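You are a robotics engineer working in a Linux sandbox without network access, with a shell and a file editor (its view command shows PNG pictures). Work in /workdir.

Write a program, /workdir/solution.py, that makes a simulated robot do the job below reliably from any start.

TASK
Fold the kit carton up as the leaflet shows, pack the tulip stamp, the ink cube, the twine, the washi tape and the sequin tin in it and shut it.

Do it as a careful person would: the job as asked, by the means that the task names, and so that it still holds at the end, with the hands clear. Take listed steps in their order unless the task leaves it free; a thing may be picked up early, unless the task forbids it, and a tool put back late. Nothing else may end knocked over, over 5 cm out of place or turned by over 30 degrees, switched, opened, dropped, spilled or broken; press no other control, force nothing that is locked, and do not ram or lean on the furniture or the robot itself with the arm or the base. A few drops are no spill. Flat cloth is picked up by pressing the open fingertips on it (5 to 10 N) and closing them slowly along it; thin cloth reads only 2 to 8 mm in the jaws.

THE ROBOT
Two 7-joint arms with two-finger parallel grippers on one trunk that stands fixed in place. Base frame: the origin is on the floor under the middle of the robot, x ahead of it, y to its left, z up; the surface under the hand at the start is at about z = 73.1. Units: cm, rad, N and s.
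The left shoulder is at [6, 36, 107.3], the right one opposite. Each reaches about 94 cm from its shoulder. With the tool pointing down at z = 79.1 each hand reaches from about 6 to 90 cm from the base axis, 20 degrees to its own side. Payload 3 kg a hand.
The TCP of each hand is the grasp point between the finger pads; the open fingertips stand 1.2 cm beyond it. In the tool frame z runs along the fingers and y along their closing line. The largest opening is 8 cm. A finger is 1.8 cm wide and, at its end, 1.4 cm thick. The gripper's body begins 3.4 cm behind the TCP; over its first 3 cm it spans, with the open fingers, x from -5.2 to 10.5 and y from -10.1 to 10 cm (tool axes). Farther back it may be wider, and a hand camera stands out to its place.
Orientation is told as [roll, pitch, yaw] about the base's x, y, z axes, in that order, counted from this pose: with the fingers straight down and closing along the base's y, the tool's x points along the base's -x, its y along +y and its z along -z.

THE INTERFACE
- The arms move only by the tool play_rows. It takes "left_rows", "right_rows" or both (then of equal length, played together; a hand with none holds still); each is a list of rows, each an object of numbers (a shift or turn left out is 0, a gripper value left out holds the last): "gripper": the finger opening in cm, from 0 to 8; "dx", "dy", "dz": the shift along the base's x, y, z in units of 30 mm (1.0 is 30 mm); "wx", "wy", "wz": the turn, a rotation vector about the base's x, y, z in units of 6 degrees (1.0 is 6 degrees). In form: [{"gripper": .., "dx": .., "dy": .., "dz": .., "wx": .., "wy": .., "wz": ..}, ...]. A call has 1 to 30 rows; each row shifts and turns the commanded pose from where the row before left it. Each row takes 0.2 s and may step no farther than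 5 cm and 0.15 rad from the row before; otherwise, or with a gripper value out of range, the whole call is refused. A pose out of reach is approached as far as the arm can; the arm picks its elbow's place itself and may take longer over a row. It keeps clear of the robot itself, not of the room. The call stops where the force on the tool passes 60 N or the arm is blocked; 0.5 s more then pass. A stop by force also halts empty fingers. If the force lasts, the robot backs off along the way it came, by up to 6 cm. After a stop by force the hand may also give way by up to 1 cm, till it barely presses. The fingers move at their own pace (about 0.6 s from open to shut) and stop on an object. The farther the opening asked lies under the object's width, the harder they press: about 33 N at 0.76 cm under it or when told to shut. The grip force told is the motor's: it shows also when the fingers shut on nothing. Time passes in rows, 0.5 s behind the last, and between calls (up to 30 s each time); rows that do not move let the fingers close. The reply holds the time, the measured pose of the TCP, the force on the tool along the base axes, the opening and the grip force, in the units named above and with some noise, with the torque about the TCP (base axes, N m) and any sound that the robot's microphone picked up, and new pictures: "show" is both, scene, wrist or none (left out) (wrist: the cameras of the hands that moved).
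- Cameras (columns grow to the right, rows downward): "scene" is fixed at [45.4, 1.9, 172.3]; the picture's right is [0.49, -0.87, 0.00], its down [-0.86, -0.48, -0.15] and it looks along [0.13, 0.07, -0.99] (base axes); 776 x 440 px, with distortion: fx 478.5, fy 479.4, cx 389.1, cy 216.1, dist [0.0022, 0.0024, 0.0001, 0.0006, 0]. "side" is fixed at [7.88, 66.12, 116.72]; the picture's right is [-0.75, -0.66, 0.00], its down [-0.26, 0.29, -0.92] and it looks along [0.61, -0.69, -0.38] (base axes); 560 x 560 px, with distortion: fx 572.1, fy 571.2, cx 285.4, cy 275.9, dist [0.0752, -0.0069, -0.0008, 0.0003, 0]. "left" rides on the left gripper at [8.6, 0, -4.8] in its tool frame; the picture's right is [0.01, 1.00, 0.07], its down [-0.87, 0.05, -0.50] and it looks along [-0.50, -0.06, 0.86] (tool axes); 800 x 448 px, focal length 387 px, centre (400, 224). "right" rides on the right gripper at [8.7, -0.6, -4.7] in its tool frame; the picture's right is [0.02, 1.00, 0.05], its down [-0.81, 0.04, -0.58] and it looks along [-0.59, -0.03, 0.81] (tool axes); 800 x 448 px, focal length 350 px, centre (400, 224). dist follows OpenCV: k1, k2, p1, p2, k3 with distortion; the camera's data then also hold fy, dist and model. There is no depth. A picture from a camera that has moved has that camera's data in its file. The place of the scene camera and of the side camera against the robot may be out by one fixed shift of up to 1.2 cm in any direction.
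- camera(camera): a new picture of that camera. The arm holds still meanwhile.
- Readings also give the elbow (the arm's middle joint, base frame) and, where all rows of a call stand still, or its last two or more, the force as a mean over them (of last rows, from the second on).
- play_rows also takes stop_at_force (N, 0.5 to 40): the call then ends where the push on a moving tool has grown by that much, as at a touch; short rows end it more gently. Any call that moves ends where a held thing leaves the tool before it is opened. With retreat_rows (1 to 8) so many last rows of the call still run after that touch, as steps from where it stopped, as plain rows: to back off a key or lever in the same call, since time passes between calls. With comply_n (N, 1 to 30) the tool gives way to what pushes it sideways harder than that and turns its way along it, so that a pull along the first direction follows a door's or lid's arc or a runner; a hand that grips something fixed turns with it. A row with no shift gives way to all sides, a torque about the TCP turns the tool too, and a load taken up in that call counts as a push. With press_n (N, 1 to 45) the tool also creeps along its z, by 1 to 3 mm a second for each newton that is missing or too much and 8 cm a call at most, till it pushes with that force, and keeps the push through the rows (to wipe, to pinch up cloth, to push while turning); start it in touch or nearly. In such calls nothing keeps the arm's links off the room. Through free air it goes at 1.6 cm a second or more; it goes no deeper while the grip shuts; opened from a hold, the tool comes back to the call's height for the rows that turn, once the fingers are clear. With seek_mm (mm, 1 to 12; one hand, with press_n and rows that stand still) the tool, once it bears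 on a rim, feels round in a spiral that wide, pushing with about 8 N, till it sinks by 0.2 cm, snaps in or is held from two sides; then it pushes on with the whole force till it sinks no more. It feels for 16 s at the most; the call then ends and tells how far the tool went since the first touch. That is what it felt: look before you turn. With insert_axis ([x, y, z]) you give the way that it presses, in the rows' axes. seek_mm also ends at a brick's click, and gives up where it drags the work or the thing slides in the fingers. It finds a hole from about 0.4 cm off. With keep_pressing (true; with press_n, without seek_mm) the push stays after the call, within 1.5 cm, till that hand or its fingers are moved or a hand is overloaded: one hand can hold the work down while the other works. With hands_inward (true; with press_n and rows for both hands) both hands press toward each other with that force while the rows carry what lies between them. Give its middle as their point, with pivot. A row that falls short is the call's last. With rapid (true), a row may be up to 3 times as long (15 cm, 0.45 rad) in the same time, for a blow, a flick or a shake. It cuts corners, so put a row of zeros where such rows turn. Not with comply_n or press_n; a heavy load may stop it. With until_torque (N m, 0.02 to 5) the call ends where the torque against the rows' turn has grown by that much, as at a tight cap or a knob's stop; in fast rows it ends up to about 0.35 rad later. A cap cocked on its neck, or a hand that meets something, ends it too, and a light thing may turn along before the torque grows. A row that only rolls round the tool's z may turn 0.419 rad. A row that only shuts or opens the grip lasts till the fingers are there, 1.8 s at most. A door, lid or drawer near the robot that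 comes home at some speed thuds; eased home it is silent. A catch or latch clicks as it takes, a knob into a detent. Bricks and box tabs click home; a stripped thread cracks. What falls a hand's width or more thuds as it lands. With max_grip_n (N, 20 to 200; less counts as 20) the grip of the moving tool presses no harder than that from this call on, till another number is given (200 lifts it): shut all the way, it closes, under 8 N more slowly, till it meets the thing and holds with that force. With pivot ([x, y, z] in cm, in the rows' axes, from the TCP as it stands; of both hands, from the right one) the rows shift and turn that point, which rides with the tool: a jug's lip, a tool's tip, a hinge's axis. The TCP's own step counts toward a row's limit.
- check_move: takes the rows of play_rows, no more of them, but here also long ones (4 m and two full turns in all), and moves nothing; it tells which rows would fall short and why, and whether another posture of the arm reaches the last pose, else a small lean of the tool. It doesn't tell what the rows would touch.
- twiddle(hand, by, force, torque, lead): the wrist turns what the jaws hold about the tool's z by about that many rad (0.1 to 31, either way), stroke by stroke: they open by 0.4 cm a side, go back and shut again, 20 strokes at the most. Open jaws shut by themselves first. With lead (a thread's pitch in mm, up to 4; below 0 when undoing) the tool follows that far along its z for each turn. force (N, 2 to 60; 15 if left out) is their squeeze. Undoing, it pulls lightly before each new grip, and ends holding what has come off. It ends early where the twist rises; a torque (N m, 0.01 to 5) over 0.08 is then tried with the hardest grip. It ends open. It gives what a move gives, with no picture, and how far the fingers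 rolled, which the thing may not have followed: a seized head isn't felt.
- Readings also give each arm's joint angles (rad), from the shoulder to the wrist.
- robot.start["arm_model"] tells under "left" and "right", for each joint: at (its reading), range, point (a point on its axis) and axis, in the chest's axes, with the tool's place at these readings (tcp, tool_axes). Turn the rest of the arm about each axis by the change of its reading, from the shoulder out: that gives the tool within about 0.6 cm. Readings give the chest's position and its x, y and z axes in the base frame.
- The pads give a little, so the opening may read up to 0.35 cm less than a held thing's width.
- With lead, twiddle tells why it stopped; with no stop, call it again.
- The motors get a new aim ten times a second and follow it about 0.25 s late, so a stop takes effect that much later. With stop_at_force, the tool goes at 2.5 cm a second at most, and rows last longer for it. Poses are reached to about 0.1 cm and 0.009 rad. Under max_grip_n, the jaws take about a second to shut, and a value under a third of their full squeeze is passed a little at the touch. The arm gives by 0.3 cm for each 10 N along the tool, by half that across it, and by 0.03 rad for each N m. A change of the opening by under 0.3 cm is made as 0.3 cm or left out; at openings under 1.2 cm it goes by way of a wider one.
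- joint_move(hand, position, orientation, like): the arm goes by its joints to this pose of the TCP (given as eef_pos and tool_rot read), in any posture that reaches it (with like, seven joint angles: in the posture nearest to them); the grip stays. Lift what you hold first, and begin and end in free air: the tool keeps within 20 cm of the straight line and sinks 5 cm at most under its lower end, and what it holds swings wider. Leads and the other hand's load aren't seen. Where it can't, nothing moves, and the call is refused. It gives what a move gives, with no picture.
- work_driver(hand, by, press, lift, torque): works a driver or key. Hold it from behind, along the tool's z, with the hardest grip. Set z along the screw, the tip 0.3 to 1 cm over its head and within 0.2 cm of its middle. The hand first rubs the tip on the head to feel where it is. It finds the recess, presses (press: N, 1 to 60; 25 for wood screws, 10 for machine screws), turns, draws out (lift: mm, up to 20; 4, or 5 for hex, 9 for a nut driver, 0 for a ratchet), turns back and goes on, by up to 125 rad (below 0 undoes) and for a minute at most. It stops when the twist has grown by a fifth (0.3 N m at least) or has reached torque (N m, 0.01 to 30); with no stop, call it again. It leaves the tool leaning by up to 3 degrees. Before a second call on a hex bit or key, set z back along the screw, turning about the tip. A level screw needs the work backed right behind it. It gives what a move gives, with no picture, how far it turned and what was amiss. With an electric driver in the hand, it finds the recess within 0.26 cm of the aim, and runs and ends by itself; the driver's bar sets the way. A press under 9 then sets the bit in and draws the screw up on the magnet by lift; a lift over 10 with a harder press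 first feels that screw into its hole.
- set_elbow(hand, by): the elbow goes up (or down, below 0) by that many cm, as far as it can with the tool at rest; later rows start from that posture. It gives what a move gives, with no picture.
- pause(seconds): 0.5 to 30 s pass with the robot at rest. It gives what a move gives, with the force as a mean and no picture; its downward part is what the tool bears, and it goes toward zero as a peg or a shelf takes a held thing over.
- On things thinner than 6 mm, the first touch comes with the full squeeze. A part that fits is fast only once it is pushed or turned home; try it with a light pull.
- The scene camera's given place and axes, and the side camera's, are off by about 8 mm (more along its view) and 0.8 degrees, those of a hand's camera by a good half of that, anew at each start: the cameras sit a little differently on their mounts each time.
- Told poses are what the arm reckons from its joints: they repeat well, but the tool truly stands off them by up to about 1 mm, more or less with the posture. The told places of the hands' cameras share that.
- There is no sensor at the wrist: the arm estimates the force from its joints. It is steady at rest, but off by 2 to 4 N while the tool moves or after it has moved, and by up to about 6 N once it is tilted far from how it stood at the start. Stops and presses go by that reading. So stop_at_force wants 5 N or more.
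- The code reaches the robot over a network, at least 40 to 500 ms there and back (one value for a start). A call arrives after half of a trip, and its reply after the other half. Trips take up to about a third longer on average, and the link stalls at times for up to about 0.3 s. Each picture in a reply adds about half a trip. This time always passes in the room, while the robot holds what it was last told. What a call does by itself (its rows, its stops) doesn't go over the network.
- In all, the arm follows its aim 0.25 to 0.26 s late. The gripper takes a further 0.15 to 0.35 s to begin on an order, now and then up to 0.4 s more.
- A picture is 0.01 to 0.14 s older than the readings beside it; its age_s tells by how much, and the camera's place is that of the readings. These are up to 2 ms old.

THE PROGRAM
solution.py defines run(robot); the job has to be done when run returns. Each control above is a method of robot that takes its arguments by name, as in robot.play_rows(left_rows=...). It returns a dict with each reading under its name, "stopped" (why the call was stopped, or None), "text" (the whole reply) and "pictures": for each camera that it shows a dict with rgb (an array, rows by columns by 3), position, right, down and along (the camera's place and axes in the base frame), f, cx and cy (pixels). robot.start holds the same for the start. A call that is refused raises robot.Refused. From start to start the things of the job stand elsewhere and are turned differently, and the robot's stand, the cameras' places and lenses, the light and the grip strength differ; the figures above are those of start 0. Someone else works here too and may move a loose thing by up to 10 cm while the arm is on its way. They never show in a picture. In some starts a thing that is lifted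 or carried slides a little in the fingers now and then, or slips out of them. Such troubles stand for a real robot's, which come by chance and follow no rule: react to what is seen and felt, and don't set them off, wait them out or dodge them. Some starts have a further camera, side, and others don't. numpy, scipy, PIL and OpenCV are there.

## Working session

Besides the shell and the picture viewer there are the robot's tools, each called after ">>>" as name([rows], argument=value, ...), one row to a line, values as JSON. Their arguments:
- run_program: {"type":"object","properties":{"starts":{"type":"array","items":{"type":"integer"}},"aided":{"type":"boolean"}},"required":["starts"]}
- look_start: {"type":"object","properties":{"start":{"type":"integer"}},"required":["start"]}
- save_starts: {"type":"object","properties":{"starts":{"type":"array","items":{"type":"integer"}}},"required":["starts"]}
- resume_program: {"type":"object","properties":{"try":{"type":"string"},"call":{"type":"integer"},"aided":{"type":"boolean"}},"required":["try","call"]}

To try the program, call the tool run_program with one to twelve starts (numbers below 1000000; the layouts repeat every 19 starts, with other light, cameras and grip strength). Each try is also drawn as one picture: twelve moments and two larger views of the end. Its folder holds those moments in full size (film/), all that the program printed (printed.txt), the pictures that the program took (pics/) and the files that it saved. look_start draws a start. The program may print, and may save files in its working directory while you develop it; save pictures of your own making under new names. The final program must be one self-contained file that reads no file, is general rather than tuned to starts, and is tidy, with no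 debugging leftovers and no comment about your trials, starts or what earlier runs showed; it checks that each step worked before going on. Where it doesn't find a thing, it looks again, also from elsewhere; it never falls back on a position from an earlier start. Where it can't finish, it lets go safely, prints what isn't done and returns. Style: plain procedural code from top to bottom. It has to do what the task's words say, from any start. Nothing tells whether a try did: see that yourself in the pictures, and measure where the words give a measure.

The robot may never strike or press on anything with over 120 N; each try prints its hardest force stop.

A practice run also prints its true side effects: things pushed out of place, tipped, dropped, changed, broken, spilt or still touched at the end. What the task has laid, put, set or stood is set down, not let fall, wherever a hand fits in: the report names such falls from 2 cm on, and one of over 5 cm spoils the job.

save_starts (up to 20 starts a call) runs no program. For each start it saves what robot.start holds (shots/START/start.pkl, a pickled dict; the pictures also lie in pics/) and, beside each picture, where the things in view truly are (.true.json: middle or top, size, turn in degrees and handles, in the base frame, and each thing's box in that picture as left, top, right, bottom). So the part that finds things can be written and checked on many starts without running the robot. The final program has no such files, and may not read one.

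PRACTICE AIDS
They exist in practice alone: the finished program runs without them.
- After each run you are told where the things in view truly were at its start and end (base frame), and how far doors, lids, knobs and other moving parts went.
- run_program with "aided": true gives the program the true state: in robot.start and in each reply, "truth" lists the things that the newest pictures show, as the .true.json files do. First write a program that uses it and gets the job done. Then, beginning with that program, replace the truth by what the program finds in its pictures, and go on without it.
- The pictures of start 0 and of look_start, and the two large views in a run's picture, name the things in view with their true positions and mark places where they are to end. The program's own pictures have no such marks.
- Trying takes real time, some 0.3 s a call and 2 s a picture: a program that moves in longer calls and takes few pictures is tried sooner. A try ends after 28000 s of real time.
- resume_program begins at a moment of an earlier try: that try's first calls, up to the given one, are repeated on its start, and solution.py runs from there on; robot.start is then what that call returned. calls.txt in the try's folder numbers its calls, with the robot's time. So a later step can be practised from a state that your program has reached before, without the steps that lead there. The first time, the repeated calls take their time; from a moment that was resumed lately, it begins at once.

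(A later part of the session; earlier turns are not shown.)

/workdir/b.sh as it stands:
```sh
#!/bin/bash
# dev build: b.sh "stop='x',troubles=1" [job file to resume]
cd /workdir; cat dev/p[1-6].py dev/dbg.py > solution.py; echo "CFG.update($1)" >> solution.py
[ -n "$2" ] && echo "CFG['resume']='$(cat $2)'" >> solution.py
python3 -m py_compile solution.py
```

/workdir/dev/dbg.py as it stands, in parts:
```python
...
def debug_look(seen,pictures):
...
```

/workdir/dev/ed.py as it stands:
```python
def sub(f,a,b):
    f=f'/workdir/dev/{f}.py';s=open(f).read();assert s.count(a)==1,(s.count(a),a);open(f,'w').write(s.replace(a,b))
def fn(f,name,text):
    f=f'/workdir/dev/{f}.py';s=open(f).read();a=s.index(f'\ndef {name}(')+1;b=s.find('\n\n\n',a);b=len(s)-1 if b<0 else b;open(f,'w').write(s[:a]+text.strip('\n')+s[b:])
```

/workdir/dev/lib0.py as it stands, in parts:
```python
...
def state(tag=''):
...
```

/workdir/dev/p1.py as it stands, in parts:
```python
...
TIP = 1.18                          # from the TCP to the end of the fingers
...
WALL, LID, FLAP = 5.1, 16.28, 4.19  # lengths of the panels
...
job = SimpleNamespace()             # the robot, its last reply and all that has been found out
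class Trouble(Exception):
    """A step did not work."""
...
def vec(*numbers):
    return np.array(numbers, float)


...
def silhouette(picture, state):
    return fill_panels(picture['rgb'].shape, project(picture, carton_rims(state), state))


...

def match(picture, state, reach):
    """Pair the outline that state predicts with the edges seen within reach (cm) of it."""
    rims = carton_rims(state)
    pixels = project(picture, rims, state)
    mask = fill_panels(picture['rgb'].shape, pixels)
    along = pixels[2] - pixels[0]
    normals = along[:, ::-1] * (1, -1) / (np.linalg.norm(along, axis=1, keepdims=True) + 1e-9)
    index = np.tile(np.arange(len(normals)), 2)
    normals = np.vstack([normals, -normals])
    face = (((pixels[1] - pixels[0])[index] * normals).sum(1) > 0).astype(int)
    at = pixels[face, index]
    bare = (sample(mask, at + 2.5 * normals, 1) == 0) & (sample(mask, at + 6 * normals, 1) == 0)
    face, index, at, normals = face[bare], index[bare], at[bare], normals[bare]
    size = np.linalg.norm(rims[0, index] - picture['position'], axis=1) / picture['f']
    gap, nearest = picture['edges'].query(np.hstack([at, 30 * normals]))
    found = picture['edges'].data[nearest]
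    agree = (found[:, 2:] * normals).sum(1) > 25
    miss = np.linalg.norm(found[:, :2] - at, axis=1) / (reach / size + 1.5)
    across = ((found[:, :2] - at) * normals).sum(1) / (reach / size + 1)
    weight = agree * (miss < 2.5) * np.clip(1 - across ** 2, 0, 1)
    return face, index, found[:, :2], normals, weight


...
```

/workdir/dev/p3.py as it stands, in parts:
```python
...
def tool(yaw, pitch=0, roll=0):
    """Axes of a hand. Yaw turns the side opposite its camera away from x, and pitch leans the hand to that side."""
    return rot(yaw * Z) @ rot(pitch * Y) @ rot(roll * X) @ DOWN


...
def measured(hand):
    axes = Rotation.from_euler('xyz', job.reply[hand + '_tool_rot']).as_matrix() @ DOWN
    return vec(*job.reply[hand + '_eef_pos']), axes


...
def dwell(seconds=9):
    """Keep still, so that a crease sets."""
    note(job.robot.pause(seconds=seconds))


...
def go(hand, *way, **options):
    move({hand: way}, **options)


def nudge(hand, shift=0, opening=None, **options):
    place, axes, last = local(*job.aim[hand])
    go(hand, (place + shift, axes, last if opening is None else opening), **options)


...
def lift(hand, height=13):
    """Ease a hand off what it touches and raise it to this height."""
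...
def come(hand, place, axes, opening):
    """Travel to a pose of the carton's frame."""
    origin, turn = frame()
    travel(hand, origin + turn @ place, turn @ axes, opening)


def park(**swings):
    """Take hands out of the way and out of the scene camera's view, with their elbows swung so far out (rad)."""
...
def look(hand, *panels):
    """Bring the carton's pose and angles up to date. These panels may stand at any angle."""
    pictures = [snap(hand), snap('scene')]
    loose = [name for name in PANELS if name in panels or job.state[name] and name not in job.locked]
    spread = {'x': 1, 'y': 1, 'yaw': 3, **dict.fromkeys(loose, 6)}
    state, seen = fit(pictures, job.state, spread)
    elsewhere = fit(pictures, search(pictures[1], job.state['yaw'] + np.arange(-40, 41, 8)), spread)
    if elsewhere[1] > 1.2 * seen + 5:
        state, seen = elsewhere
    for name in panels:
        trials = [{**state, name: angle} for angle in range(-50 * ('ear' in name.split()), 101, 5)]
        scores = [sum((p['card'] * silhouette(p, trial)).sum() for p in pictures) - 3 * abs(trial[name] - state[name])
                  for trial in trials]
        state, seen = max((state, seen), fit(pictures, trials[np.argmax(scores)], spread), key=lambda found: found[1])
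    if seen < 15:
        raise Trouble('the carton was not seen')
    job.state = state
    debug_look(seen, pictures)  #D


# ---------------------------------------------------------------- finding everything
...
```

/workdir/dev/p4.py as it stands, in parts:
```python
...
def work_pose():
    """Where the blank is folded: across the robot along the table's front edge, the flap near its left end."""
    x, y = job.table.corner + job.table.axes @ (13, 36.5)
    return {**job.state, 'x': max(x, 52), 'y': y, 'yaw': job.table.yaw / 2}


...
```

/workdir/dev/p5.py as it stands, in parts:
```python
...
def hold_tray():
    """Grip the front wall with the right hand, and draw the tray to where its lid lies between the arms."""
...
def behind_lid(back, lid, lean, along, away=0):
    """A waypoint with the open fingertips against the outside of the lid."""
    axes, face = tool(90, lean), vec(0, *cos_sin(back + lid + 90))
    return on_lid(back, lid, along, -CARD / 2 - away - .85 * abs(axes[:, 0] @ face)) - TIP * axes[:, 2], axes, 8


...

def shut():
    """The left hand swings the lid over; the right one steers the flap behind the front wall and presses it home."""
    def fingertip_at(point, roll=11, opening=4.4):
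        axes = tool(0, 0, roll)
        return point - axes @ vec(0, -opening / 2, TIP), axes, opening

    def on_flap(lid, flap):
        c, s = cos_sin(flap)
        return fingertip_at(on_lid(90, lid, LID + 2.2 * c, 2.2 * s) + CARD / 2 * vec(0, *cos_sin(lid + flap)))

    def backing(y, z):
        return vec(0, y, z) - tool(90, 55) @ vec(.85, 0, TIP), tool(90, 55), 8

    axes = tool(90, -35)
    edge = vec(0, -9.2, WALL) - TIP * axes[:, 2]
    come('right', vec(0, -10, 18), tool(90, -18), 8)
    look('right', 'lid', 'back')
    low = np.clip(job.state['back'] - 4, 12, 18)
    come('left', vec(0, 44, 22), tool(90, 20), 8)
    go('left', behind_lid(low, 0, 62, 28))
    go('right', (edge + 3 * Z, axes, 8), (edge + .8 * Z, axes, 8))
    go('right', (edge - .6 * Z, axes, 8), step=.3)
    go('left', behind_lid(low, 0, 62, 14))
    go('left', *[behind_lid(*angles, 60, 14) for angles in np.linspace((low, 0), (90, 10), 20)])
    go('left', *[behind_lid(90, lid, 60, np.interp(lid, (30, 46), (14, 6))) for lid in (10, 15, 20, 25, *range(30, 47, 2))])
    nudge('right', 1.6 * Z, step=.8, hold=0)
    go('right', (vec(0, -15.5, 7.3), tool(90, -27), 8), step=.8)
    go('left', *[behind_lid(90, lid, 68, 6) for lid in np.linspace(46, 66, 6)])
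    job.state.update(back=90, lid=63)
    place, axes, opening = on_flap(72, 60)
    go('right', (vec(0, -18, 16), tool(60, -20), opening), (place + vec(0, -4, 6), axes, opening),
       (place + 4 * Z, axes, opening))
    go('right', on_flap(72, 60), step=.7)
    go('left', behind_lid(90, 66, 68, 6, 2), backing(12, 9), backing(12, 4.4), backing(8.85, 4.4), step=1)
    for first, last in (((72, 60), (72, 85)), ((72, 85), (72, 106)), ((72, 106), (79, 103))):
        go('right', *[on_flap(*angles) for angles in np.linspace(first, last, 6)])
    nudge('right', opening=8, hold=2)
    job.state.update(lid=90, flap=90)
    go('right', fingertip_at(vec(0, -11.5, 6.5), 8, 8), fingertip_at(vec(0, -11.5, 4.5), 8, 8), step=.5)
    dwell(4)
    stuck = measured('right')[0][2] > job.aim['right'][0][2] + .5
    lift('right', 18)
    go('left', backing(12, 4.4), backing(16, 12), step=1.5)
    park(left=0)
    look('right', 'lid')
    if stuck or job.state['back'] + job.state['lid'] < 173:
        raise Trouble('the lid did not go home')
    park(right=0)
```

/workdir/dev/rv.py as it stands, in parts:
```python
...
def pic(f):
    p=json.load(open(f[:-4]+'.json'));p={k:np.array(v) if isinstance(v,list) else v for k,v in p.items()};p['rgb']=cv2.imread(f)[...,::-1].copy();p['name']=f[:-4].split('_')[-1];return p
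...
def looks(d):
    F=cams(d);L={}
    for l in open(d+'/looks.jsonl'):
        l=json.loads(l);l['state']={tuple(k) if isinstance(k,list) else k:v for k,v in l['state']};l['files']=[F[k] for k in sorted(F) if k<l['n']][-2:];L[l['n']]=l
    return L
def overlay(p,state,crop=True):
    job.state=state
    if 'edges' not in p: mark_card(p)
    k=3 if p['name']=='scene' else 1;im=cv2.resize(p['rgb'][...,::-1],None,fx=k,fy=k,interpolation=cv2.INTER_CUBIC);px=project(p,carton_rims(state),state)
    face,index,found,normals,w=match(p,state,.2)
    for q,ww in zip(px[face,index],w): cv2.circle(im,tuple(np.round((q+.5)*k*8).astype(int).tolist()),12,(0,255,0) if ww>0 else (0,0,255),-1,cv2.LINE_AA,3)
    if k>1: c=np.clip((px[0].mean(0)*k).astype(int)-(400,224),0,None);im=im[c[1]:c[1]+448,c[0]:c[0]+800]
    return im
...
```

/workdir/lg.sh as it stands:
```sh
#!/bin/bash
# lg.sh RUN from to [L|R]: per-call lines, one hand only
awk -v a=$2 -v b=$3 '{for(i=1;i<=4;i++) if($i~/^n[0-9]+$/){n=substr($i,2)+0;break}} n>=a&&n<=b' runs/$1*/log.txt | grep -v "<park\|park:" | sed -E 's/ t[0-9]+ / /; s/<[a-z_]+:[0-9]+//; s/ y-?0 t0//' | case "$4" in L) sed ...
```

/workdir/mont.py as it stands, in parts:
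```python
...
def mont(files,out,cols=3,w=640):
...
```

```bash
cd /workdir/dev && python3 - <<'F'
from ed import *
sub('p3','''    job.state = state
    debug_look(seen, pictures)  #D
''','''    job.state = state
    debug_look(seen, pictures)  #D
    return seen
''')
sub('p3','''"""Bring the carton's pose and angles up to date. These panels may stand at any angle."""''','''"""Bring the carton's pose and angles up to date; these panels may stand at any angle. Gives the outline seen."""''')
sub('p5','''def shut():
''','''def is_shut():
    """Look whether a shut carton fits the pictures better than an open one."""
    come('right', vec(0, -10, 18), tool(90, -18), 8)
    before, sightings = job.state, []
    for back, lid, flap in ((45, 20, 58), (88, 91, 88)):
        job.state = {**before, 'back': back, 'lid': lid, 'flap': flap}
        sightings.append((look('right', 'lid', 'back'), job.state))
    job.state = max(sightings, key=lambda sighting: sighting[0])[1]
    return job.state['back'] + job.state['lid'] > 173


def shut():
''')
sub('p5','''    axes = tool(90, -35)
    edge = vec(0, -9.2, WALL) - TIP * axes[:, 2]
    come('right', vec(0, -10, 18), tool(90, -18), 8)
    look('right', 'lid', 'back')
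''','''    def backstop(y, z):
        return vec(0, y, z) - tool(90, -35) @ vec(-.85, 0, TIP), tool(90, -35), 8

    if is_shut():
        return park()
    if abs(job.state['y'] + 9 - work_pose()['y']) > 3:
        hold_tray()
        nudge('right', opening=3, hold=3, max_grip_n=200)
        come('right', vec(0, -10, 18), tool(90, -18), 8)
        look('right')
''')
sub('p5','''    go('right', (edge + 3 * Z, axes, 8), (edge + .8 * Z, axes, 8))
    go('right', (edge - .6 * Z, axes, 8), step=.3)
''','''    go('right', backstop(-10.5, 9), backstop(-10.5, 3.8))
    go('right', backstop(-8.85, 3.8), step=.4)
''')
sub('p5','''    nudge('right', 1.6 * Z, step=.8, hold=0)
    go('right', (vec(0, -15.5, 7.3), tool(90, -27), 8), step=.8)
    go('left', *[behind_lid(90, lid, 68, 6) for lid in np.linspace(46, 66, 6)])
''','''    go('left', *[behind_lid(90, lid, 68, 6) for lid in (46, 51, 56)])
    go('right', backstop(-12, 3.8), (vec(0, -15.5, 7.3), tool(90, -27), 8), step=.8)
    go('left', *[behind_lid(90, lid, 68, 6) for lid in (61, 66)])
''')
sub('p5','''    look('right', 'lid')
    if stuck or job.state['back'] + job.state['lid'] < 173:
''','''    if not is_shut():
''')
sub('p5','''    stuck = measured('right')[0][2] > job.aim['right'][0][2] + .5
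''','')
F
cd /workdir; sed -n '/^def is_shut/,$p' dev/p5.py; ./b.sh "troubles=3" runs/059_start81/job12_625.b64
```

```text
def is_shut():
    """Look whether a shut carton fits the pictures better than an open one."""
    come('right', vec(0, -10, 18), tool(90, -18), 8)
    before, sightings = job.state, []
    for back, lid, flap in ((45, 20, 58), (88, 91, 88)):
        job.state = {**before, 'back': back, 'lid': lid, 'flap': flap}
        sightings.append((look('right', 'lid', 'back'), job.state))
    job.state = max(sightings, key=lambda sighting: sighting[0])[1]
    return job.state['back'] + job.state['lid'] > 173


def shut():
    """The left hand swings the lid over; the right one steers the flap behind the front wall and presses it home."""
    def fingertip_at(point, roll=11, opening=4.4):
        axes = tool(0, 0, roll)
        return point - axes @ vec(0, -opening / 2, TIP), axes, opening

    def on_flap(lid, flap):
        c, s = cos_sin(flap)
        return fingertip_at(on_lid(90, lid, LID + 2.2 * c, 2.2 * s) + CARD / 2 * vec(0, *cos_sin(lid + flap)))

    def backing(y, z):
        return vec(0, y, z) - tool(90, 55) @ vec(.85, 0, TIP), tool(90, 55), 8

    def backstop(y, z):
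        return vec(0, y, z) - tool(90, -35) @ vec(-.85, 0, TIP), tool(90, -35), 8

    if is_shut():
        return park()
    if abs(job.state['y'] + 9 - work_pose()['y']) > 3:
        hold_tray()
        nudge('right', opening=3, hold=3, max_grip_n=200)
        come('right', vec(0, -10, 18), tool(90, -18), 8)
        look('right')
    low = np.clip(job.state['back'] - 4, 12, 18)
    come('left', vec(0, 44, 22), tool(90, 20), 8)
    go('left', behind_lid(low, 0, 62, 28))
    go('right', backstop(-10.5, 9), backstop(-10.5, 3.8))
    go('right', backstop(-8.85, 3.8), step=.4)
    go('left', behind_lid(low, 0, 62, 14))
    go('left', *[behind_lid(*angles, 60, 14) for angles in np.linspace((low, 0), (90, 10), 20)])
    go('left', *[behind_lid(90, lid, 60, np.interp(lid, (30, 46), (14, 6))) for lid in (10, 15, 20, 25, *range(30, 47, 2))])
    go('left', *[behind_lid(90, lid, 68, 6) for lid in (46, 51, 56)])
    go('right', backstop(-12, 3.8), (vec(0, -15.5, 7.3), tool(90, -27), 8), step=.8)
    go('left', *[behind_lid(90, lid, 68, 6) for lid in (61, 66)])
    job.state.update(back=90, lid=63)
    place, axes, opening = on_flap(72, 60)
    go('right', (vec(0, -18, 16), tool(60, -20), opening), (place + vec(0, -4, 6), axes, opening),
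       (place + 4 * Z, axes, opening))
    go('right', on_flap(72, 60), step=.7)
    go('left', behind_lid(90, 66, 68, 6, 2), backing(12, 9), backing(12, 4.4), backing(8.85, 4.4), step=1)
    for first, last in (((72, 60), (72, 85)), ((72, 85), (72, 106)), ((72, 106), (79, 103))):
        go('right', *[on_flap(*angles) for angles in np.linspace(first, last, 6)])
    nudge('right', opening=8, hold=2)
    job.state.update(lid=90, flap=90)
    go('right', fingertip_at(vec(0, -11.5, 6.5), 8, 8), fingertip_at(vec(0, -11.5, 4.5), 8, 8), step=.5)
    dwell(4)
    lift('right', 18)
    go('left', backing(12, 4.4), backing(16, 12), step=1.5)
    park(left=0)
    if not is_shut():
        raise Trouble('the lid did not go home')
    park(right=0)
```

>>> resume_program(try="059_start81", call=624, aided=true)

```text
start 81: the program ran to its end; ended at 1966 s after 112 calls; force stops 1, the hardest at 60 N; side effects: none; picture: runs/060_start81/film.png
truly, at the start (base frame, cm): kit carton middle [53.2, 5.5, 72.4], turned -42.0 degrees; tulip stamp middle [75.3, 21.4, 73.6], turned -104.0 degrees; kit carton inside top [53.3, 5.6, 72.6], turned -42.0 degrees; ink cube middle [71.6, -13.4, 73.3], turned 124.0 degrees; twine middle [69.3, -24.9, 73.3], turned -5.0 degrees; washi tape middle [73.8, -4.4, 73.3], turned -161.0 degrees; sequin tin middle [77.0, 7.1, 73.2], turned 88.0 degrees; kit carton right front ear middle [53.6, -10.0, 72.4], turned to 0.0 degrees (shut 90.0, open 0.0); kit carton left lid wing middle [60.9, 28.5, 72.4], turned to 0.0 degrees (shut 90.0, open 0.0); model window wall middle [54.9, -43.2, 78.7], turned -9.0 degrees; kit carton left back ear middle [52.7, 20.9, 72.4], turned to 0.0 degrees (shut 90.0, open 0.0); kit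 carton inner wall middle [41.8, -7.1, 72.4], turned to 0.0 degrees (shut 90.0, open 0.0); kit carton wall top middle [43.7, -5.0, 72.4], turned to 0.0 degrees (shut 90.0, open 0.0); kit carton lid middle [67.9, 21.8, 72.4], turned to 0.0 degrees (shut 90.0, open 0.0); kit carton front wall middle [45.6, -2.9, 72.4], turned to -0.0 degrees (shut 90.0, open 0.0); kit carton right side middle [61.1, -1.7, 72.4], turned to 0.0 degrees (shut 90.0, open 0.0)
truly, at the end (base frame, cm): kit carton middle [52.1, -11.2, 72.4], turned 1.0 degrees; tulip stamp middle [48.0, -11.0, 73.6], turned -179.0 degrees; kit carton inside top [52.1, -11.1, 72.6], turned 1.0 degrees; ink cube middle [52.3, -10.6, 73.6], turned 91.0 degrees; twine middle [56.8, -10.7, 73.6], turned -5.0 degrees; washi tape middle [52.3, -15.6, 73.6], turned -86.0 degrees; sequin tin middle [52.2, -5.8, 73.5], turned 29.0 degrees; kit carton wall top middle [52.3, -19.6, 77.6], turned to 89.8 degrees (shut 90.0, open 0.0); kit carton lid flap middle [52.2, -18.8, 75.4], turned to 87.1 degrees (shut 90.0, open 0.0); kit carton front wall middle [52.3, -19.9, 75.0], turned to 89.4 degrees (shut 90.0, open 0.0); kit carton inner wall middle [52.2, -19.2, 75.0], turned to 89.4 degrees (shut 90.0, open 0.0); kit carton left front ear middle [47.0, -19.7, 75.0], turned to 89.6 degrees (shut 90.0, open 0.0); kit carton right front ear middle [57.5, -19.5, 75.0], turned to 89.6 degrees (shut 90.0, open 0.0); kit carton lid middle [52.1, -10.5, 77.5], turned to 92.5 degrees (shut 90.0, open 0.0); kit carton left lid wing middle [44.7, -11.0, 75.6], turned to 97.1 degrees (shut 90.0, open 0.0); kit carton right lid wing middle [59.6, -10.7, 75.6], turned to 96.5 degrees (shut 90.0, open 0.0)
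truly, parts that move: kit carton right front ear turns from 90 (shut) to 0 (open) degrees: 0 at the start, -56 to 149.8 on the way, 89.6 at the end; kit carton left lid wing turns from 90 (shut) to 0 (open) degrees: 0 at the start, 0 to 163 on the way, 97.1 at the end; kit carton left back ear turns from 90 (shut) to 0 (open) degrees: 0 at the start, -48.4 to 154.3 on the way, 89.5 at the end; kit carton inner wall turns from 90 (shut) to 0 (open) degrees: 0 at the start, 0 to 102.6 on the way, 89.4 at the end; kit carton wall top turns from 90 (shut) to 0 (open) degrees: 0 at the start, 0 to 94.4 on the way, 89.8 at the end; kit carton lid turns from 90 (shut) to 0 (open) degrees: 0 at the start, -2.5 to 92.5 on the way, 92.5 at the end; kit carton front wall turns from 90 (shut) to 0 (open) degrees: -0 at the start, -0 to 90.6 on the way, 89.4 at the end; kit carton right side turns from 90 (shut) to 0 (open) degrees: 0 at the start, 0 to 154 on the way, 90 at the end
shut: the lid did not go home
shut: the lid did not go home
shut: the lid did not go home
```

```bash
cd /workdir && ./lg.sh 060_start81 622 760 | sed -E 's/ (ink|tuli|wash|twin|sequ) ?\[[^]]*\]?t?[0-9]*//g' | cut -c1-220
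```

```text
STEP 12 shut n625 at 52.22,-10.73,0.52,72.17
  n626 travel:518 L[-11.67,62.86,33.82] F[-0,2,-0] g8.0 R[0.02,-10.13,17.97] F[2,0,0] g8.0 C[-0.1,0.0,0.2] y-1 t0 ns=90 fs=90 nfe=90 ffe=90 nbe=91 fbe=90 fro=89 top=90 inn=89
look n628 is_shut seen260 err[-0.04,0.00] y0.3 ns=87 fs=90 nfe=86 ffe=92 nbe=93 fbe=91 fro=91 top=82 inn=98 bac=39 nw=98 fw=97 fla=62
look n630 is_shut seen241 err[-0.04,0.00] y0.3 fla=88
  n631 travel:518 L[-0.01,43.92,21.99] F[-0,3,1] g8.0 R[0.22,-10.17,17.97] F[2,-1,-0] g8.0 C[0.0,-0.0,0.2] fla=58
  n632 shut:1305 L[0.03,41.50,10.03] F[-1,2,-1] g8.0 R[0.21,-10.16,17.97] F[1,-0,-1] g8.0 C[0.0,-0.0,0.2]
  n633 shut:1306 L[0.01,41.52,10.03] F[-1,3,-0] g8.0 R[0.09,-11.98,4.29] F[3,-1,-1] g8.0 C[0.0,-0.0,0.2]
  n634 shut:1307 L[0.03,41.50,10.02] F[-1,3,-1] g8.0 R[0.07,-10.30,4.27] F[3,-1,-2] g8.0 C[0.0,0.1,0.2]
  n635 shut:1308 L[-0.05,28.12,5.66] F[-0,3,-0] g8.0 R[0.07,-10.33,4.27] F[3,-0,-2] g8.0 C[0.0,0.1,0.2]
  n636 shut:1309 L[-0.02,7.66,19.65] F[-0,4,0] g8.0 R[0.07,-10.34,4.27] F[3,-1,-3] g8.0 C[0.0,-0.0,0.2] lid=9 nw=97 fw=97
  n637 shut:1310 L[-0.02,5.71,10.23] F[0,4,1] g8.0 R[0.07,-10.34,4.27] F[3,-1,-2] g8.0 C[0.0,-0.0,0.2] bac=90 lid=45
  n638 shut:1311 L[0.04,5.11,9.56] F[-0,5,2] g8.0 R[0.07,-10.35,4.28] F[3,-2,-2] g8.0 C[0.0,-0.0,0.2] lid=56
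  n639 shut:1312 L[0.03,5.09,9.55] F[-1,4,1] g8.0 R[0.07,-15.59,7.31] F[2,0,-1] g8.0 C[0.0,-0.4,0.2] lid=54
  n640 shut:1313 L[0.04,4.54,8.81] F[-1,5,2] g8.0 R[0.07,-15.58,7.31] F[2,0,-2] g8.0 C[0.1,-0.6,0.2] lid=64
  n641 shut:1316 L[0.04,4.57,8.82] F[-1,4,2] g8.0 R[0.06,-6.70,14.50] F[1,-1,-0] g4.4 C[0.1,-0.9,0.2] y1 t0 lid=62
  n642 shut:1318 L[0.04,4.53,8.80] F[-1,4,0] g8.0 R[0.06,-6.77,10.50] F[2,-0,0] g4.4 C[0.0,-0.0,0.2] y1 t0 lid=73
  n643 shut:1319 L[0.04,10.25,4.32] F[-2,4,-2] g8.0 R[0.06,-6.77,10.51] F[1,-1,0] g4.4 C[0.0,-0.0,0.2] fla=60
  n644 shut:1321 L[0.05,10.31,4.32] F[-2,6,-2] g8.0 R[0.09,-6.08,9.92] F[0,-3,1] g4.42 C[0.0,0.1,0.2] fla=76
  n645 shut:1321 L[0.06,10.41,4.30] F[-2,7,-2] g8.0 R[0.07,-5.34,9.66] F[1,-5,1] g4.44 C[0.0,-0.0,0.2] bac=87 lid=77 fla=95
  n646 shut:1321 L[0.05,10.34,4.32] F[-2,6,-2] g8.0 R[0.09,-5.68,7.77] F[1,-1,2] g4.44 C[0.0,-0.1,0.2] nbe=89 lid=86 fla=91
  n647 shut:1322 L[0.04,10.26,4.31] F[-2,4,-1] g8.0 R[0.10,-5.60,7.68] F[1,0,1] g8.0 C[0.0,-0.3,0.2]
  n648 shut:1324 L[0.04,10.26,4.31] F[-2,4,-1] g8.0 R[0.05,-7.82,6.25] F[1,1,1] g8.0 C[0.0,-0.3,0.2] fla=88
  n649 dwell:419 L[0.04,10.26,4.31] F[-2,4,-1] g8.0 R[0.05,-7.82,6.25] F[1,1,0] g8.0 C[0.0,-0.3,0.2]
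  n650 lift:490 L[0.01,10.24,4.34] F[-1,3,-0] g8.0 R[0.01,-7.87,17.94] F[1,0,-0] g8.0 C[0.0,-0.3,0.2] lid=92
  n651 shut:1327 L[0.05,17.44,11.94] F[-1,2,-0] g8.0 R[0.02,-7.85,17.93] F[1,0,-0] g8.0 C[0.0,-0.3,0.2]
  n652 lift:490 L[0.02,17.40,22.00] F[-1,3,-1] g8.0 R[0.02,-7.84,17.93] F[1,0,-0] g8.0 C[0.0,-0.3,0.2]
  n655 lift:490 L[-11.80,62.80,33.84] F[0,3,-1] g8.0 R[0.10,-7.82,21.94] F[1,-0,-2] g8.0 C[0.0,-0.3,0.2]
  n656 travel:518 L[-11.80,62.80,33.84] F[1,2,-1] g8.0 R[0.06,-10.04,17.96] F[2,-0,0] g8.0 C[0.0,-0.3,0.2]
look n658 is_shut seen220 err[0.01,0.09] y0.3 bac=84 !lid=5/92 !fla=58/87
look n660 is_shut seen200 err[0.03,0.10] y0.5 fbe=84 lid=88
TROUBLE n660 the lid did not go home
  n661 dwell:419 L[-11.81,63.02,33.84] F[1,2,-1] g8.0 R[0.01,-9.83,17.97] F[2,-0,0] g8.0 C[-0.0,-0.1,0.2]
  n662 lift:490 L[-11.80,63.00,33.85] F[1,2,-1] g8.0 R[-0.05,-9.85,21.94] F[1,-0,-1] g8.0 C[-0.0,-0.1,0.2]
STEP 12 shut n663 at 52.11,-10.91,0.32,72.17
  n664 travel:518 L[-11.73,63.01,33.84] F[0,2,-0] g8.0 R[-0.03,-10.17,17.97] F[1,-2,-0] g8.0 C[-0.0,-0.1,0.2]
look n666 is_shut seen221 err[0.00,0.08] y0.4 fbe=91 !lid=5/92 !fla=58/87
look n668 is_shut seen200 err[0.02,0.10] y0.6 fbe=84
  n669 travel:518 L[0.01,44.04,21.98] F[-2,3,2] g8.0 R[-0.04,-10.17,17.98] F[2,-1,-1] g8.0 C[-0.0,-0.1,0.2]
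  n670 shut:1305 L[0.02,41.51,10.00] F[-1,3,-1] g8.0 R[-0.04,-10.15,17.98] F[1,-1,-1] g8.0 C[-0.0,-0.1,0.2]
  n671 shut:1306 L[-0.00,41.53,10.00] F[-2,3,-0] g8.0 R[-0.02,-12.05,4.23] F[3,0,0] g8.0 C[-0.0,-0.1,0.2]
  n672 shut:1307 L[-0.00,41.52,10.00] F[-1,3,-1] g8.0 R[-0.01,-10.40,4.24] F[2,-1,-2] g8.0 C[-0.0,-0.1,0.2]
  n673 shut:1308 L[0.00,28.21,5.59] F[-1,2,1] g8.0 R[-0.02,-10.41,4.25] F[2,-1,-2] g8.0 C[-0.0,-0.1,0.2]
  n674 shut:1309 L[0.03,7.73,19.62] F[0,2,-1] g8.0 R[-0.02,-10.40,4.25] F[3,-1,-2] g8.0 C[-0.0,-0.1,0.2]
  n675 shut:1310 L[0.02,5.68,10.24] F[-1,2,-0] g8.0 R[-0.02,-10.38,4.25] F[2,-1,-2] g8.0 C[-0.0,-0.1,0.2]
  n676 shut:1311 L[0.04,5.21,9.50] F[-2,4,-0] g8.0 R[-0.01,-10.37,4.25] F[2,-1,-2] g8.0 C[-0.0,-0.1,0.2]
  n677 shut:1312 L[0.04,5.21,9.50] F[-2,4,0] g8.0 R[-0.03,-15.69,7.26] F[2,-1,-2] g8.0 C[-0.0,-0.1,0.2]
  n678 shut:1313 L[0.06,4.59,8.76] F[-1,3,0] g8.0 R[-0.03,-15.68,7.25] F[2,-1,-2] g8.0 C[-0.0,-0.1,0.2]
  n679 shut:1316 L[0.06,4.62,8.76] F[-1,3,0] g8.0 R[-0.13,-6.80,14.49] F[2,-1,-0] g4.4 C[-0.0,-0.1,0.2]
  n680 shut:1318 L[0.06,4.63,8.76] F[-1,3,-0] g8.0 R[-0.05,-6.82,10.45] F[2,0,1] g4.4 C[-0.0,-0.1,0.2]
  n681 shut:1319 L[-0.01,10.26,4.34] F[-1,3,-0] g8.0 R[-0.07,-6.82,10.47] F[2,-0,0] g4.4 C[-0.0,-0.2,0.2]
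  n682 shut:1321 L[0.01,10.28,4.34] F[-1,3,-0] g8.0 R[-0.03,-6.06,9.88] F[0,-2,-0] g4.4 C[-0.0,-0.2,0.2]
  n683 shut:1321 L[0.00,10.28,4.34] F[-0,3,-0] g8.0 R[-0.05,-5.26,9.63] F[1,-1,-1] g4.4 C[-0.0,-0.2,0.2]
  n684 shut:1321 L[0.01,10.28,4.34] F[-0,3,-0] g8.0 R[-0.02,-5.63,7.69] F[2,0,1] g4.4 C[-0.0,-0.2,0.2]
  n685 shut:1322 L[0.01,10.28,4.34] F[-0,3,-0] g8.0 R[-0.03,-5.62,7.70] F[2,0,1] g8.0 C[-0.0,-0.2,0.2]
  n686 shut:1324 L[0.00,10.28,4.34] F[-1,3,-1] g8.0 R[-0.03,-7.86,6.18] F[1,-0,0] g8.0 C[-0.0,-0.2,0.2]
  n687 dwell:419 L[0.01,10.28,4.34] F[-1,3,-0] g8.0 R[-0.04,-7.87,6.17] F[1,-0,0] g8.0 C[-0.0,-0.2,0.2]
  n688 lift:490 L[0.00,10.28,4.34] F[-1,2,-0] g8.0 R[-0.11,-7.93,17.94] F[1,1,-1] g8.0 C[-0.0,-0.2,0.2]
  n689 shut:1327 L[0.06,17.50,11.99] F[-1,2,-1] g8.0 R[-0.09,-7.92,17.92] F[2,1,-1] g8.0 C[-0.0,-0.2,0.2]
  n690 lift:490 L[0.07,17.46,22.00] F[-1,2,-0] g8.0 R[-0.10,-7.91,17.92] F[1,2,-1] g8.0 C[-0.0,-0.2,0.2]
  n693 lift:490 L[-11.68,63.00,33.87] F[-0,2,0] g8.0 R[-0.10,-7.90,21.98] F[1,-0,-2] g8.0 C[-0.0,-0.2,0.2]
  n694 travel:518 L[-11.69,63.01,33.88] F[0,3,0] g8.0 R[-0.11,-10.16,17.94] F[2,-0,0] g8.0 C[-0.0,-0.2,0.2]
look n696 is_shut seen226 err[-0.01,0.02] y0.5 fbe=91 !lid=5/92 !fla=58/87
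look n698 is_shut seen201 err[0.00,0.02] y0.7 fbe=84
TROUBLE n698 the lid did not go home
  n699 dwell:419 L[-11.51,63.20,33.88] F[-0,4,1] g8.0 R[-0.12,-9.99,17.95] F[2,-0,0] g8.0 C[0.0,-0.0,0.2] y-1 t0
  n700 lift:490 L[-11.50,63.19,33.88] F[-0,3,0] g8.0 R[-0.07,-9.99,21.98] F[1,1,-2] g8.0 C[0.0,-0.0,0.2] y-1 t0
STEP 12 shut n702 at 52.09,-11.08,0.52,72.17
  n703 travel:518 L[-11.51,63.18,33.88] F[0,1,0] g8.0 R[0.00,-10.04,18.00] F[1,0,0] g8.0 C[0.0,-0.0,0.2] y-1 t0
look n705 is_shut seen229 err[-0.01,0.00] y0.6 fbe=91 !lid=5/92 !fla=58/87
look n707 is_shut seen189 err[-0.01,0.01] y0.7
  n708 travel:518 L[-0.02,44.06,21.98] F[-2,2,0] g8.0 R[0.02,-10.04,18.00] F[1,-1,1] g8.0 C[0.0,-0.0,0.2] y-1 t0
  n709 shut:1305 L[0.03,41.52,9.98] F[-0,1,0] g8.0 R[0.01,-10.03,18.00] F[1,-1,0] g8.0 C[0.0,-0.0,0.2] y-1 t0
  n710 shut:1306 L[-0.03,41.57,9.98] F[-0,2,1] g8.0 R[0.01,-11.93,4.23] F[2,-0,-1] g8.0 C[0.0,-0.0,0.2] y-1 t0
  n711 shut:1307 L[-0.02,41.55,9.97] F[-0,2,1] g8.0 R[0.02,-10.32,4.24] F[3,-2,-1] g8.0 C[0.0,-0.0,0.2] y-1 t0
  n712 shut:1308 L[0.08,28.21,5.64] F[-1,4,-0] g8.0 R[0.03,-10.31,4.28] F[3,-1,-2] g8.0 C[0.0,-0.0,0.2]
  n713 shut:1309 L[-0.01,7.71,19.60] F[-1,2,0] g8.0 R[0.03,-10.28,4.28] F[4,-0,-2] g8.0 C[0.0,0.1,0.2]
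  n714 shut:1310 L[-0.02,5.73,10.25] F[-0,2,0] g8.0 R[0.03,-10.28,4.28] F[3,-0,-2] g8.0 C[0.0,0.1,0.2]
  n715 shut:1311 L[0.01,5.21,9.50] F[-2,3,-1] g8.0 R[0.03,-10.29,4.28] F[3,-0,-2] g8.0 C[0.0,0.1,0.2]
  n716 shut:1312 L[0.02,5.21,9.49] F[-2,3,-2] g8.0 R[-0.01,-15.52,7.24] F[3,-0,-0] g8.0 C[0.0,0.1,0.2]
  n717 shut:1313 L[-0.00,4.66,8.74] F[-2,3,0] g8.0 R[-0.01,-15.52,7.24] F[3,-0,0] g8.0 C[0.0,0.1,0.2]
  n718 shut:1316 L[0.00,4.67,8.75] F[-2,3,-0] g8.0 R[0.02,-6.70,14.52] F[0,-1,0] g4.4 C[0.0,0.1,0.2]
  n719 shut:1318 L[-0.00,4.64,8.75] F[-2,3,-0] g8.0 R[-0.06,-6.71,10.52] F[1,-1,0] g4.4 C[0.0,0.1,0.2]
  n720 shut:1319 L[-0.02,10.29,4.37] F[-1,5,-1] g8.0 R[-0.06,-6.71,10.53] F[1,-0,0] g4.4 C[0.0,-0.1,0.2]
  n721 shut:1321 L[-0.00,10.32,4.37] F[-1,4,-0] g8.0 R[-0.03,-5.93,9.89] F[1,-1,1] g4.4 C[0.0,-0.1,0.2]
  n722 shut:1321 L[-0.00,10.31,4.37] F[-1,4,-0] g8.0 R[0.00,-5.12,9.64] F[1,-2,-1] g4.4 C[0.0,-0.1,0.2]
  n723 shut:1321 L[-0.00,10.32,4.37] F[-1,4,-1] g8.0 R[-0.06,-5.51,7.78] F[1,-0,0] g4.4 C[0.0,-0.1,0.2]
  n724 shut:1322 L[-0.00,10.31,4.37] F[-1,4,-0] g8.0 R[-0.06,-5.51,7.78] F[1,0,0] g8.0 C[0.0,-0.1,0.2]
  n725 shut:1324 L[-0.00,10.31,4.37] F[-1,4,-0] g8.0 R[-0.04,-7.76,6.21] F[1,-0,1] g8.0 C[0.0,-0.1,0.2]
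  n726 dwell:419 L[-0.00,10.32,4.37] F[-1,4,-0] g8.0 R[-0.03,-7.76,6.22] F[1,-0,1] g8.0 C[0.0,-0.1,0.2]
  n727 lift:490 L[-0.02,10.30,4.36] F[-0,4,0] g8.0 R[-0.03,-7.84,17.99] F[2,-1,-2] g8.0 C[0.0,-0.1,0.2]
  n728 shut:1327 L[-0.01,17.50,11.98] F[0,3,-1] g8.0 R[-0.01,-7.81,17.97] F[2,-0,-1] g8.0 C[0.0,-0.1,0.2]
  n729 lift:490 L[0.01,17.52,22.01] F[-0,1,-1] g8.0 R[-0.02,-7.81,17.97] F[1,-0,-0] g8.0 C[0.0,-0.1,0.2]
  n732 lift:490 L[-11.43,63.24,33.86] F[0,2,-1] g8.0 R[-0.07,-7.79,21.94] F[1,-0,-1] g8.0 C[0.0,-0.1,0.2]
  n733 travel:518 L[-11.43,63.24,33.86] F[-1,3,-1] g8.0 R[-0.05,-10.06,18.01] F[0,-1,-0] g8.0 C[0.0,-0.1,0.2]
look n735 is_shut seen221 err[-0.02,-0.01] y0.0 !lid=5/92 !fla=58/87
look n737 is_shut seen196 err[-0.00,0.00] y0.2 fbe=85
TROUBLE n737 the lid did not go home
```

```bash
cd /workdir/dev && python3 - <<'F'
from ed import *
sub('p3','''    return seen
''','''    return pictures
''')
sub('p3','Gives the outline seen.','Gives the pictures.')
sub('p3','''        scores = [sum((p['card'] * silhouette(p, trial)).sum() for p in pictures) - 3 * abs(trial[name] - state[name])
                  for trial in trials]
''','''        scores = [agreement(pictures, trial) - 3 * abs(trial[name] - state[name]) for trial in trials]
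''')
sub('p1','''def match(picture''','''def agreement(pictures, state):
    """How many more pixels of card than of table the pictures show where state has the carton."""
    return sum((picture['card'] * silhouette(picture, state)).sum() for picture in pictures)


def match(picture''')
sub('p5','''    before, sightings = job.state, []
''','''    before, states = job.state, []
''')
sub('p5','''        sightings.append((look('right', 'lid', 'back'), job.state))
    job.state = max(sightings, key=lambda sighting: sighting[0])[1]
''','''        pictures = look('right', 'lid', 'back')
        states.append(job.state)
    job.state = max(states, key=lambda state: agreement(pictures, state))
''')
F
cd /workdir; ./b.sh ""; cat > dev/t_shut.py <<'F'
exec(open('/workdir/dev/rv.py').read().split("if __name__")[0])
debug_look=lambda *a:None;come=lambda *a:None
ims=[]
for d in sorted(glob.glob('/workdir/runs/05[789]_*'))+['/workdir/runs/060_start81']:
    if not os.path.exists(d+'/looks.jsonl'): continue
    L=looks(d);ns=[n for n in L if L[n]['who'] in('shut','is_shut')]
    if not ns: continue
    for n in ns[:4]:
        job.locked=['near side', 'far side', 'near front ear', 'far front ear', 'front', 'top', 'inner']
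        job.state=dict(L[ns[0]]['state']);P={pic(f)['name']:f for f in L[n]['files']};snap=lambda c:pic(P[c])
        before,states=job.state,[]
        for back, lid, flap in ((45, 20, 58), (88, 91, 88)):
            job.state = {**before, 'back': back, 'lid': lid, 'flap': flap};pictures=look('right','lid','back');states.append(job.state)
        T=L[n]['truth'];print(d[-11:],n,[T.get('kit carton '+k,{}).get('now') for k in('back wall','lid')],*[f"| {s['back']:.0f},{s['lid']:.0f} y{s['y']:.1f} {[int(agreement([p],s)) for p in pictures]}" for s in states])
        if '81' in d and n in(654,658): ims+=[overlay(p,max(states,key=lambda s:agreement(pictures,s))) for p in pictures]
mont(ims,'/workdir/v/o.png',2,700)
F
export OMP_NUM_THREADS=1 OPENBLAS_NUM_THREADS=1; python3 dev/t_shut.py
```

```text
057_start60 565 [None, None] | 36,5 y-3.1 [85535, 10571] | 42,-4 y-3.1 [85426, 10586]
058_start58 586 [None, None] | 34,5 y-13.5 [85477, 14165] | 99,77 y-13.5 [60288, 6758]
058_start59 593 [None, None] | 38,2 y-16.2 [103493, 11307] | 36,-1 y-16.2 [101243, 11295]
059_start54 694 [None, None] | 32,7 y-7.6 [97259, 14356] | 101,77 y-7.6 [69604, 6723]
059_start54 720 [None, 91.5] | 86,112 y-8.2 [86598, 6411] | 87,92 y-8.2 [86563, 6406]
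059_start76 600 [None, None] | 40,1 y-4.4 [94957, 11503] | 43,-3 y-4.4 [94904, 11508]
059_start76 626 [None, 91.3] | 83,109 y-5.1 [86957, 5285] | 83,94 y-5.1 [86948, 5286]
059_start80 575 [None, None] | 39,1 y-13.9 [95449, 14560] | -12,81 y-13.9 [95594, 11680]
059_start80 601 [None, 91.4] | 86,113 y-14.3 [102168, 5917] | 87,91 y-14.3 [102279, 5922]
059_start81 628 [None, None] | 38,1 y-10.7 [90543, 13269] | 39,-1 y-10.7 [90574, 13272]
059_start81 654 [None, 20.5] | 99,19 y-9.8 [153196, 4116] | 91,87 y-9.8 [94534, 4290]
059_start82 624 [None, None] | 38,1 y-8.3 [86485, 9931] | 97,79 y-8.3 [64450, 5087]
059_start82 650 [None, 91.6] | 89,90 y-8.6 [108675, 5236] | 89,90 y-8.6 [108671, 5236]
060_start81 628 [None, None] | 38,1 y-10.7 [89972, 13256] | 39,-1 y-10.7 [89970, 13259]
060_start81 630 [None, None] | 38,1 y-10.7 [88161, 13277] | -7,74 y-10.7 [88211, 10868]
060_start81 658 [None, 92.2] | 84,5 y-10.9 [62668, 6499] | 87,90 y-10.9 [79651, 6882]
060_start81 660 [None, 92.2] | 84,5 y-10.9 [62644, 6494] | 87,88 y-10.9 [79299, 6890]
```

View /workdir/v/o.png

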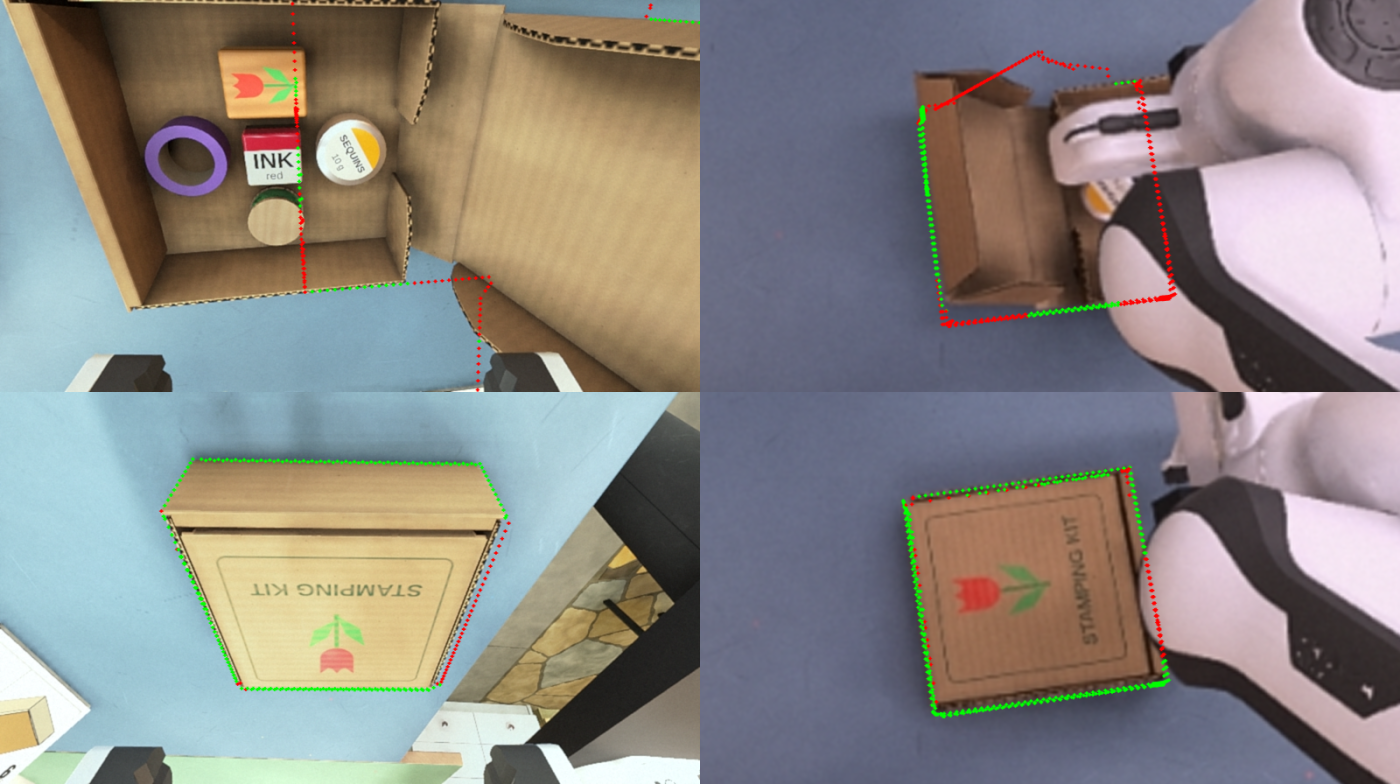

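```bash
cd /workdir/dev && python3 - <<'F'
from ed import *
fn('p5','is_shut','''
def is_shut():
    """Look whether a shut carton fits the view from above better than an open one, then look at its lid from close by."""
    park()
    before, states = job.state, []
    for back, lid, flap in ((45, 20, 58), (88, 91, 88)):
        job.state = {**before, 'back': back, 'lid': lid, 'flap': flap}
        pictures = look('left', 'back')
        states.append(job.state)
    job.state = max(states, key=lambda state: agreement(pictures, state))
    come('right', vec(0, -10, 18), tool(0), 8)
    look('right', 'lid')
    return job.state['back'] + job.state['lid'] > 173
''')
sub('p5','''        come('right', vec(0, -10, 18), tool(90, -18), 8)
        look('right')
    low = np''','''    come('right', vec(0, -10, 18), tool(90, -18), 8)
    look('right')
    low = np''')
sub('p5','''    dwell(4)
    lift('right', 18)
''','''    dwell(4)
    stuck = measured('right')[0][2] > job.aim['right'][0][2] + .5
    lift('right', 18)
''')
sub('p5','''    park(left=0)
    if not is_shut():
        raise Trouble('the lid did not go home')
    park(right=0)''','''    if not is_shut() or stuck:
        raise Trouble('the lid did not go home')
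    park()''')
F
cd /workdir; ./b.sh "troubles=2" runs/059_start81/job12_625.b64; tail -3 runs/059_start81/calls.txt
```

```text
654 1768.7 s play_rows
655 1773.5 s play_rows
656 1775.1 s joint_move
```

>>> resume_program(try="059_start81", call=655, aided=true)

```text
start 81: the program ran to its end; ended at 1900 s after 56 calls; force stops 0; side effects: none; picture: runs/061_start81/film.png
truly, at the start (base frame, cm): kit carton middle [53.2, 5.5, 72.4], turned -42.0 degrees; tulip stamp middle [75.3, 21.4, 73.6], turned -104.0 degrees; kit carton inside top [53.3, 5.6, 72.6], turned -42.0 degrees; ink cube middle [71.6, -13.4, 73.3], turned 124.0 degrees; twine middle [69.3, -24.9, 73.3], turned -5.0 degrees; washi tape middle [73.8, -4.4, 73.3], turned -161.0 degrees; sequin tin middle [77.0, 7.1, 73.2], turned 88.0 degrees; kit carton right front ear middle [53.6, -10.0, 72.4], turned to 0.0 degrees (shut 90.0, open 0.0); kit carton left lid wing middle [60.9, 28.5, 72.4], turned to 0.0 degrees (shut 90.0, open 0.0); model window wall middle [54.9, -43.2, 78.7], turned -9.0 degrees; kit carton left back ear middle [52.7, 20.9, 72.4], turned to 0.0 degrees (shut 90.0, open 0.0); kit carton inner wall middle [41.8, -7.1, 72.4], turned to 0.0 degrees (shut 90.0, open 0.0); kit carton wall top middle [43.7, -5.0, 72.4], turned to 0.0 degrees (shut 90.0, open 0.0); kit carton lid middle [67.9, 21.8, 72.4], turned to 0.0 degrees (shut 90.0, open 0.0); kit carton front wall middle [45.6, -2.9, 72.4], turned to -0.0 degrees (shut 90.0, open 0.0); kit carton right side middle [61.1, -1.7, 72.4], turned to 0.0 degrees (shut 90.0, open 0.0)
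truly, at the end (base frame, cm): kit carton middle [52.4, -10.8, 72.4], turned 0.0 degrees; tulip stamp middle [48.2, -10.5, 73.6], turned 180.0 degrees; ink cube middle [52.6, -10.4, 73.6], turned 90.0 degrees; washi tape middle [52.5, -15.9, 73.6], turned -86.0 degrees; model tulip middle [43.8, -47.0, 76.0], turned -99.0 degrees; model window wall middle [54.9, -43.2, 78.7], turned -9.0 degrees; model clock wall middle [57.5, -49.2, 78.7], turned -9.0 degrees; model drawer unit middle [48.8, -56.4, 75.1], turned -83.0 degrees; model desk top middle [37.7, -56.7, 72.8], turned -119.0 degrees; wall rack middle [52.1, -45.3, 73.6], turned -99.0 degrees; model drawer unit middle [57.4, -56.4, 75.1], turned -81.0 degrees; model book chest middle [34.1, -75.0, 73.9], turned -80.0 degrees; model floor middle [51.6, -73.7, 73.2], turned -87.0 degrees
truly, parts that move: kit carton right front ear turns from 90 (shut) to 0 (open) degrees: 0 at the start, 0 to 0 on the way, 0 at the end; kit carton left lid wing turns from 90 (shut) to 0 (open) degrees: 0 at the start, 0 to 97.4 on the way, 97.1 at the end; kit carton left back ear turns from 90 (shut) to 0 (open) degrees: 0 at the start, 0 to 91.4 on the way, 89.5 at the end; kit carton inner wall turns from 90 (shut) to 0 (open) degrees: 0 at the start, 0 to 90.1 on the way, 89.8 at the end; kit carton wall top turns from 90 (shut) to 0 (open) degrees: 0 at the start, 0 to 90.4 on the way, 89.4 at the end; kit carton lid turns from 90 (shut) to 0 (open) degrees: 0 at the start, -0.3 to 92.3 on the way, 92.3 at the end; kit carton front wall turns from 90 (shut) to 0 (open) degrees: -0 at the start, -0 to 89.5 on the way, 89.4 at the end; kit carton right side turns from 90 (shut) to 0 (open) degrees: 0 at the start, 0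 to 90 on the way, 90 at the end
The carton is folded, packed and shut.
```

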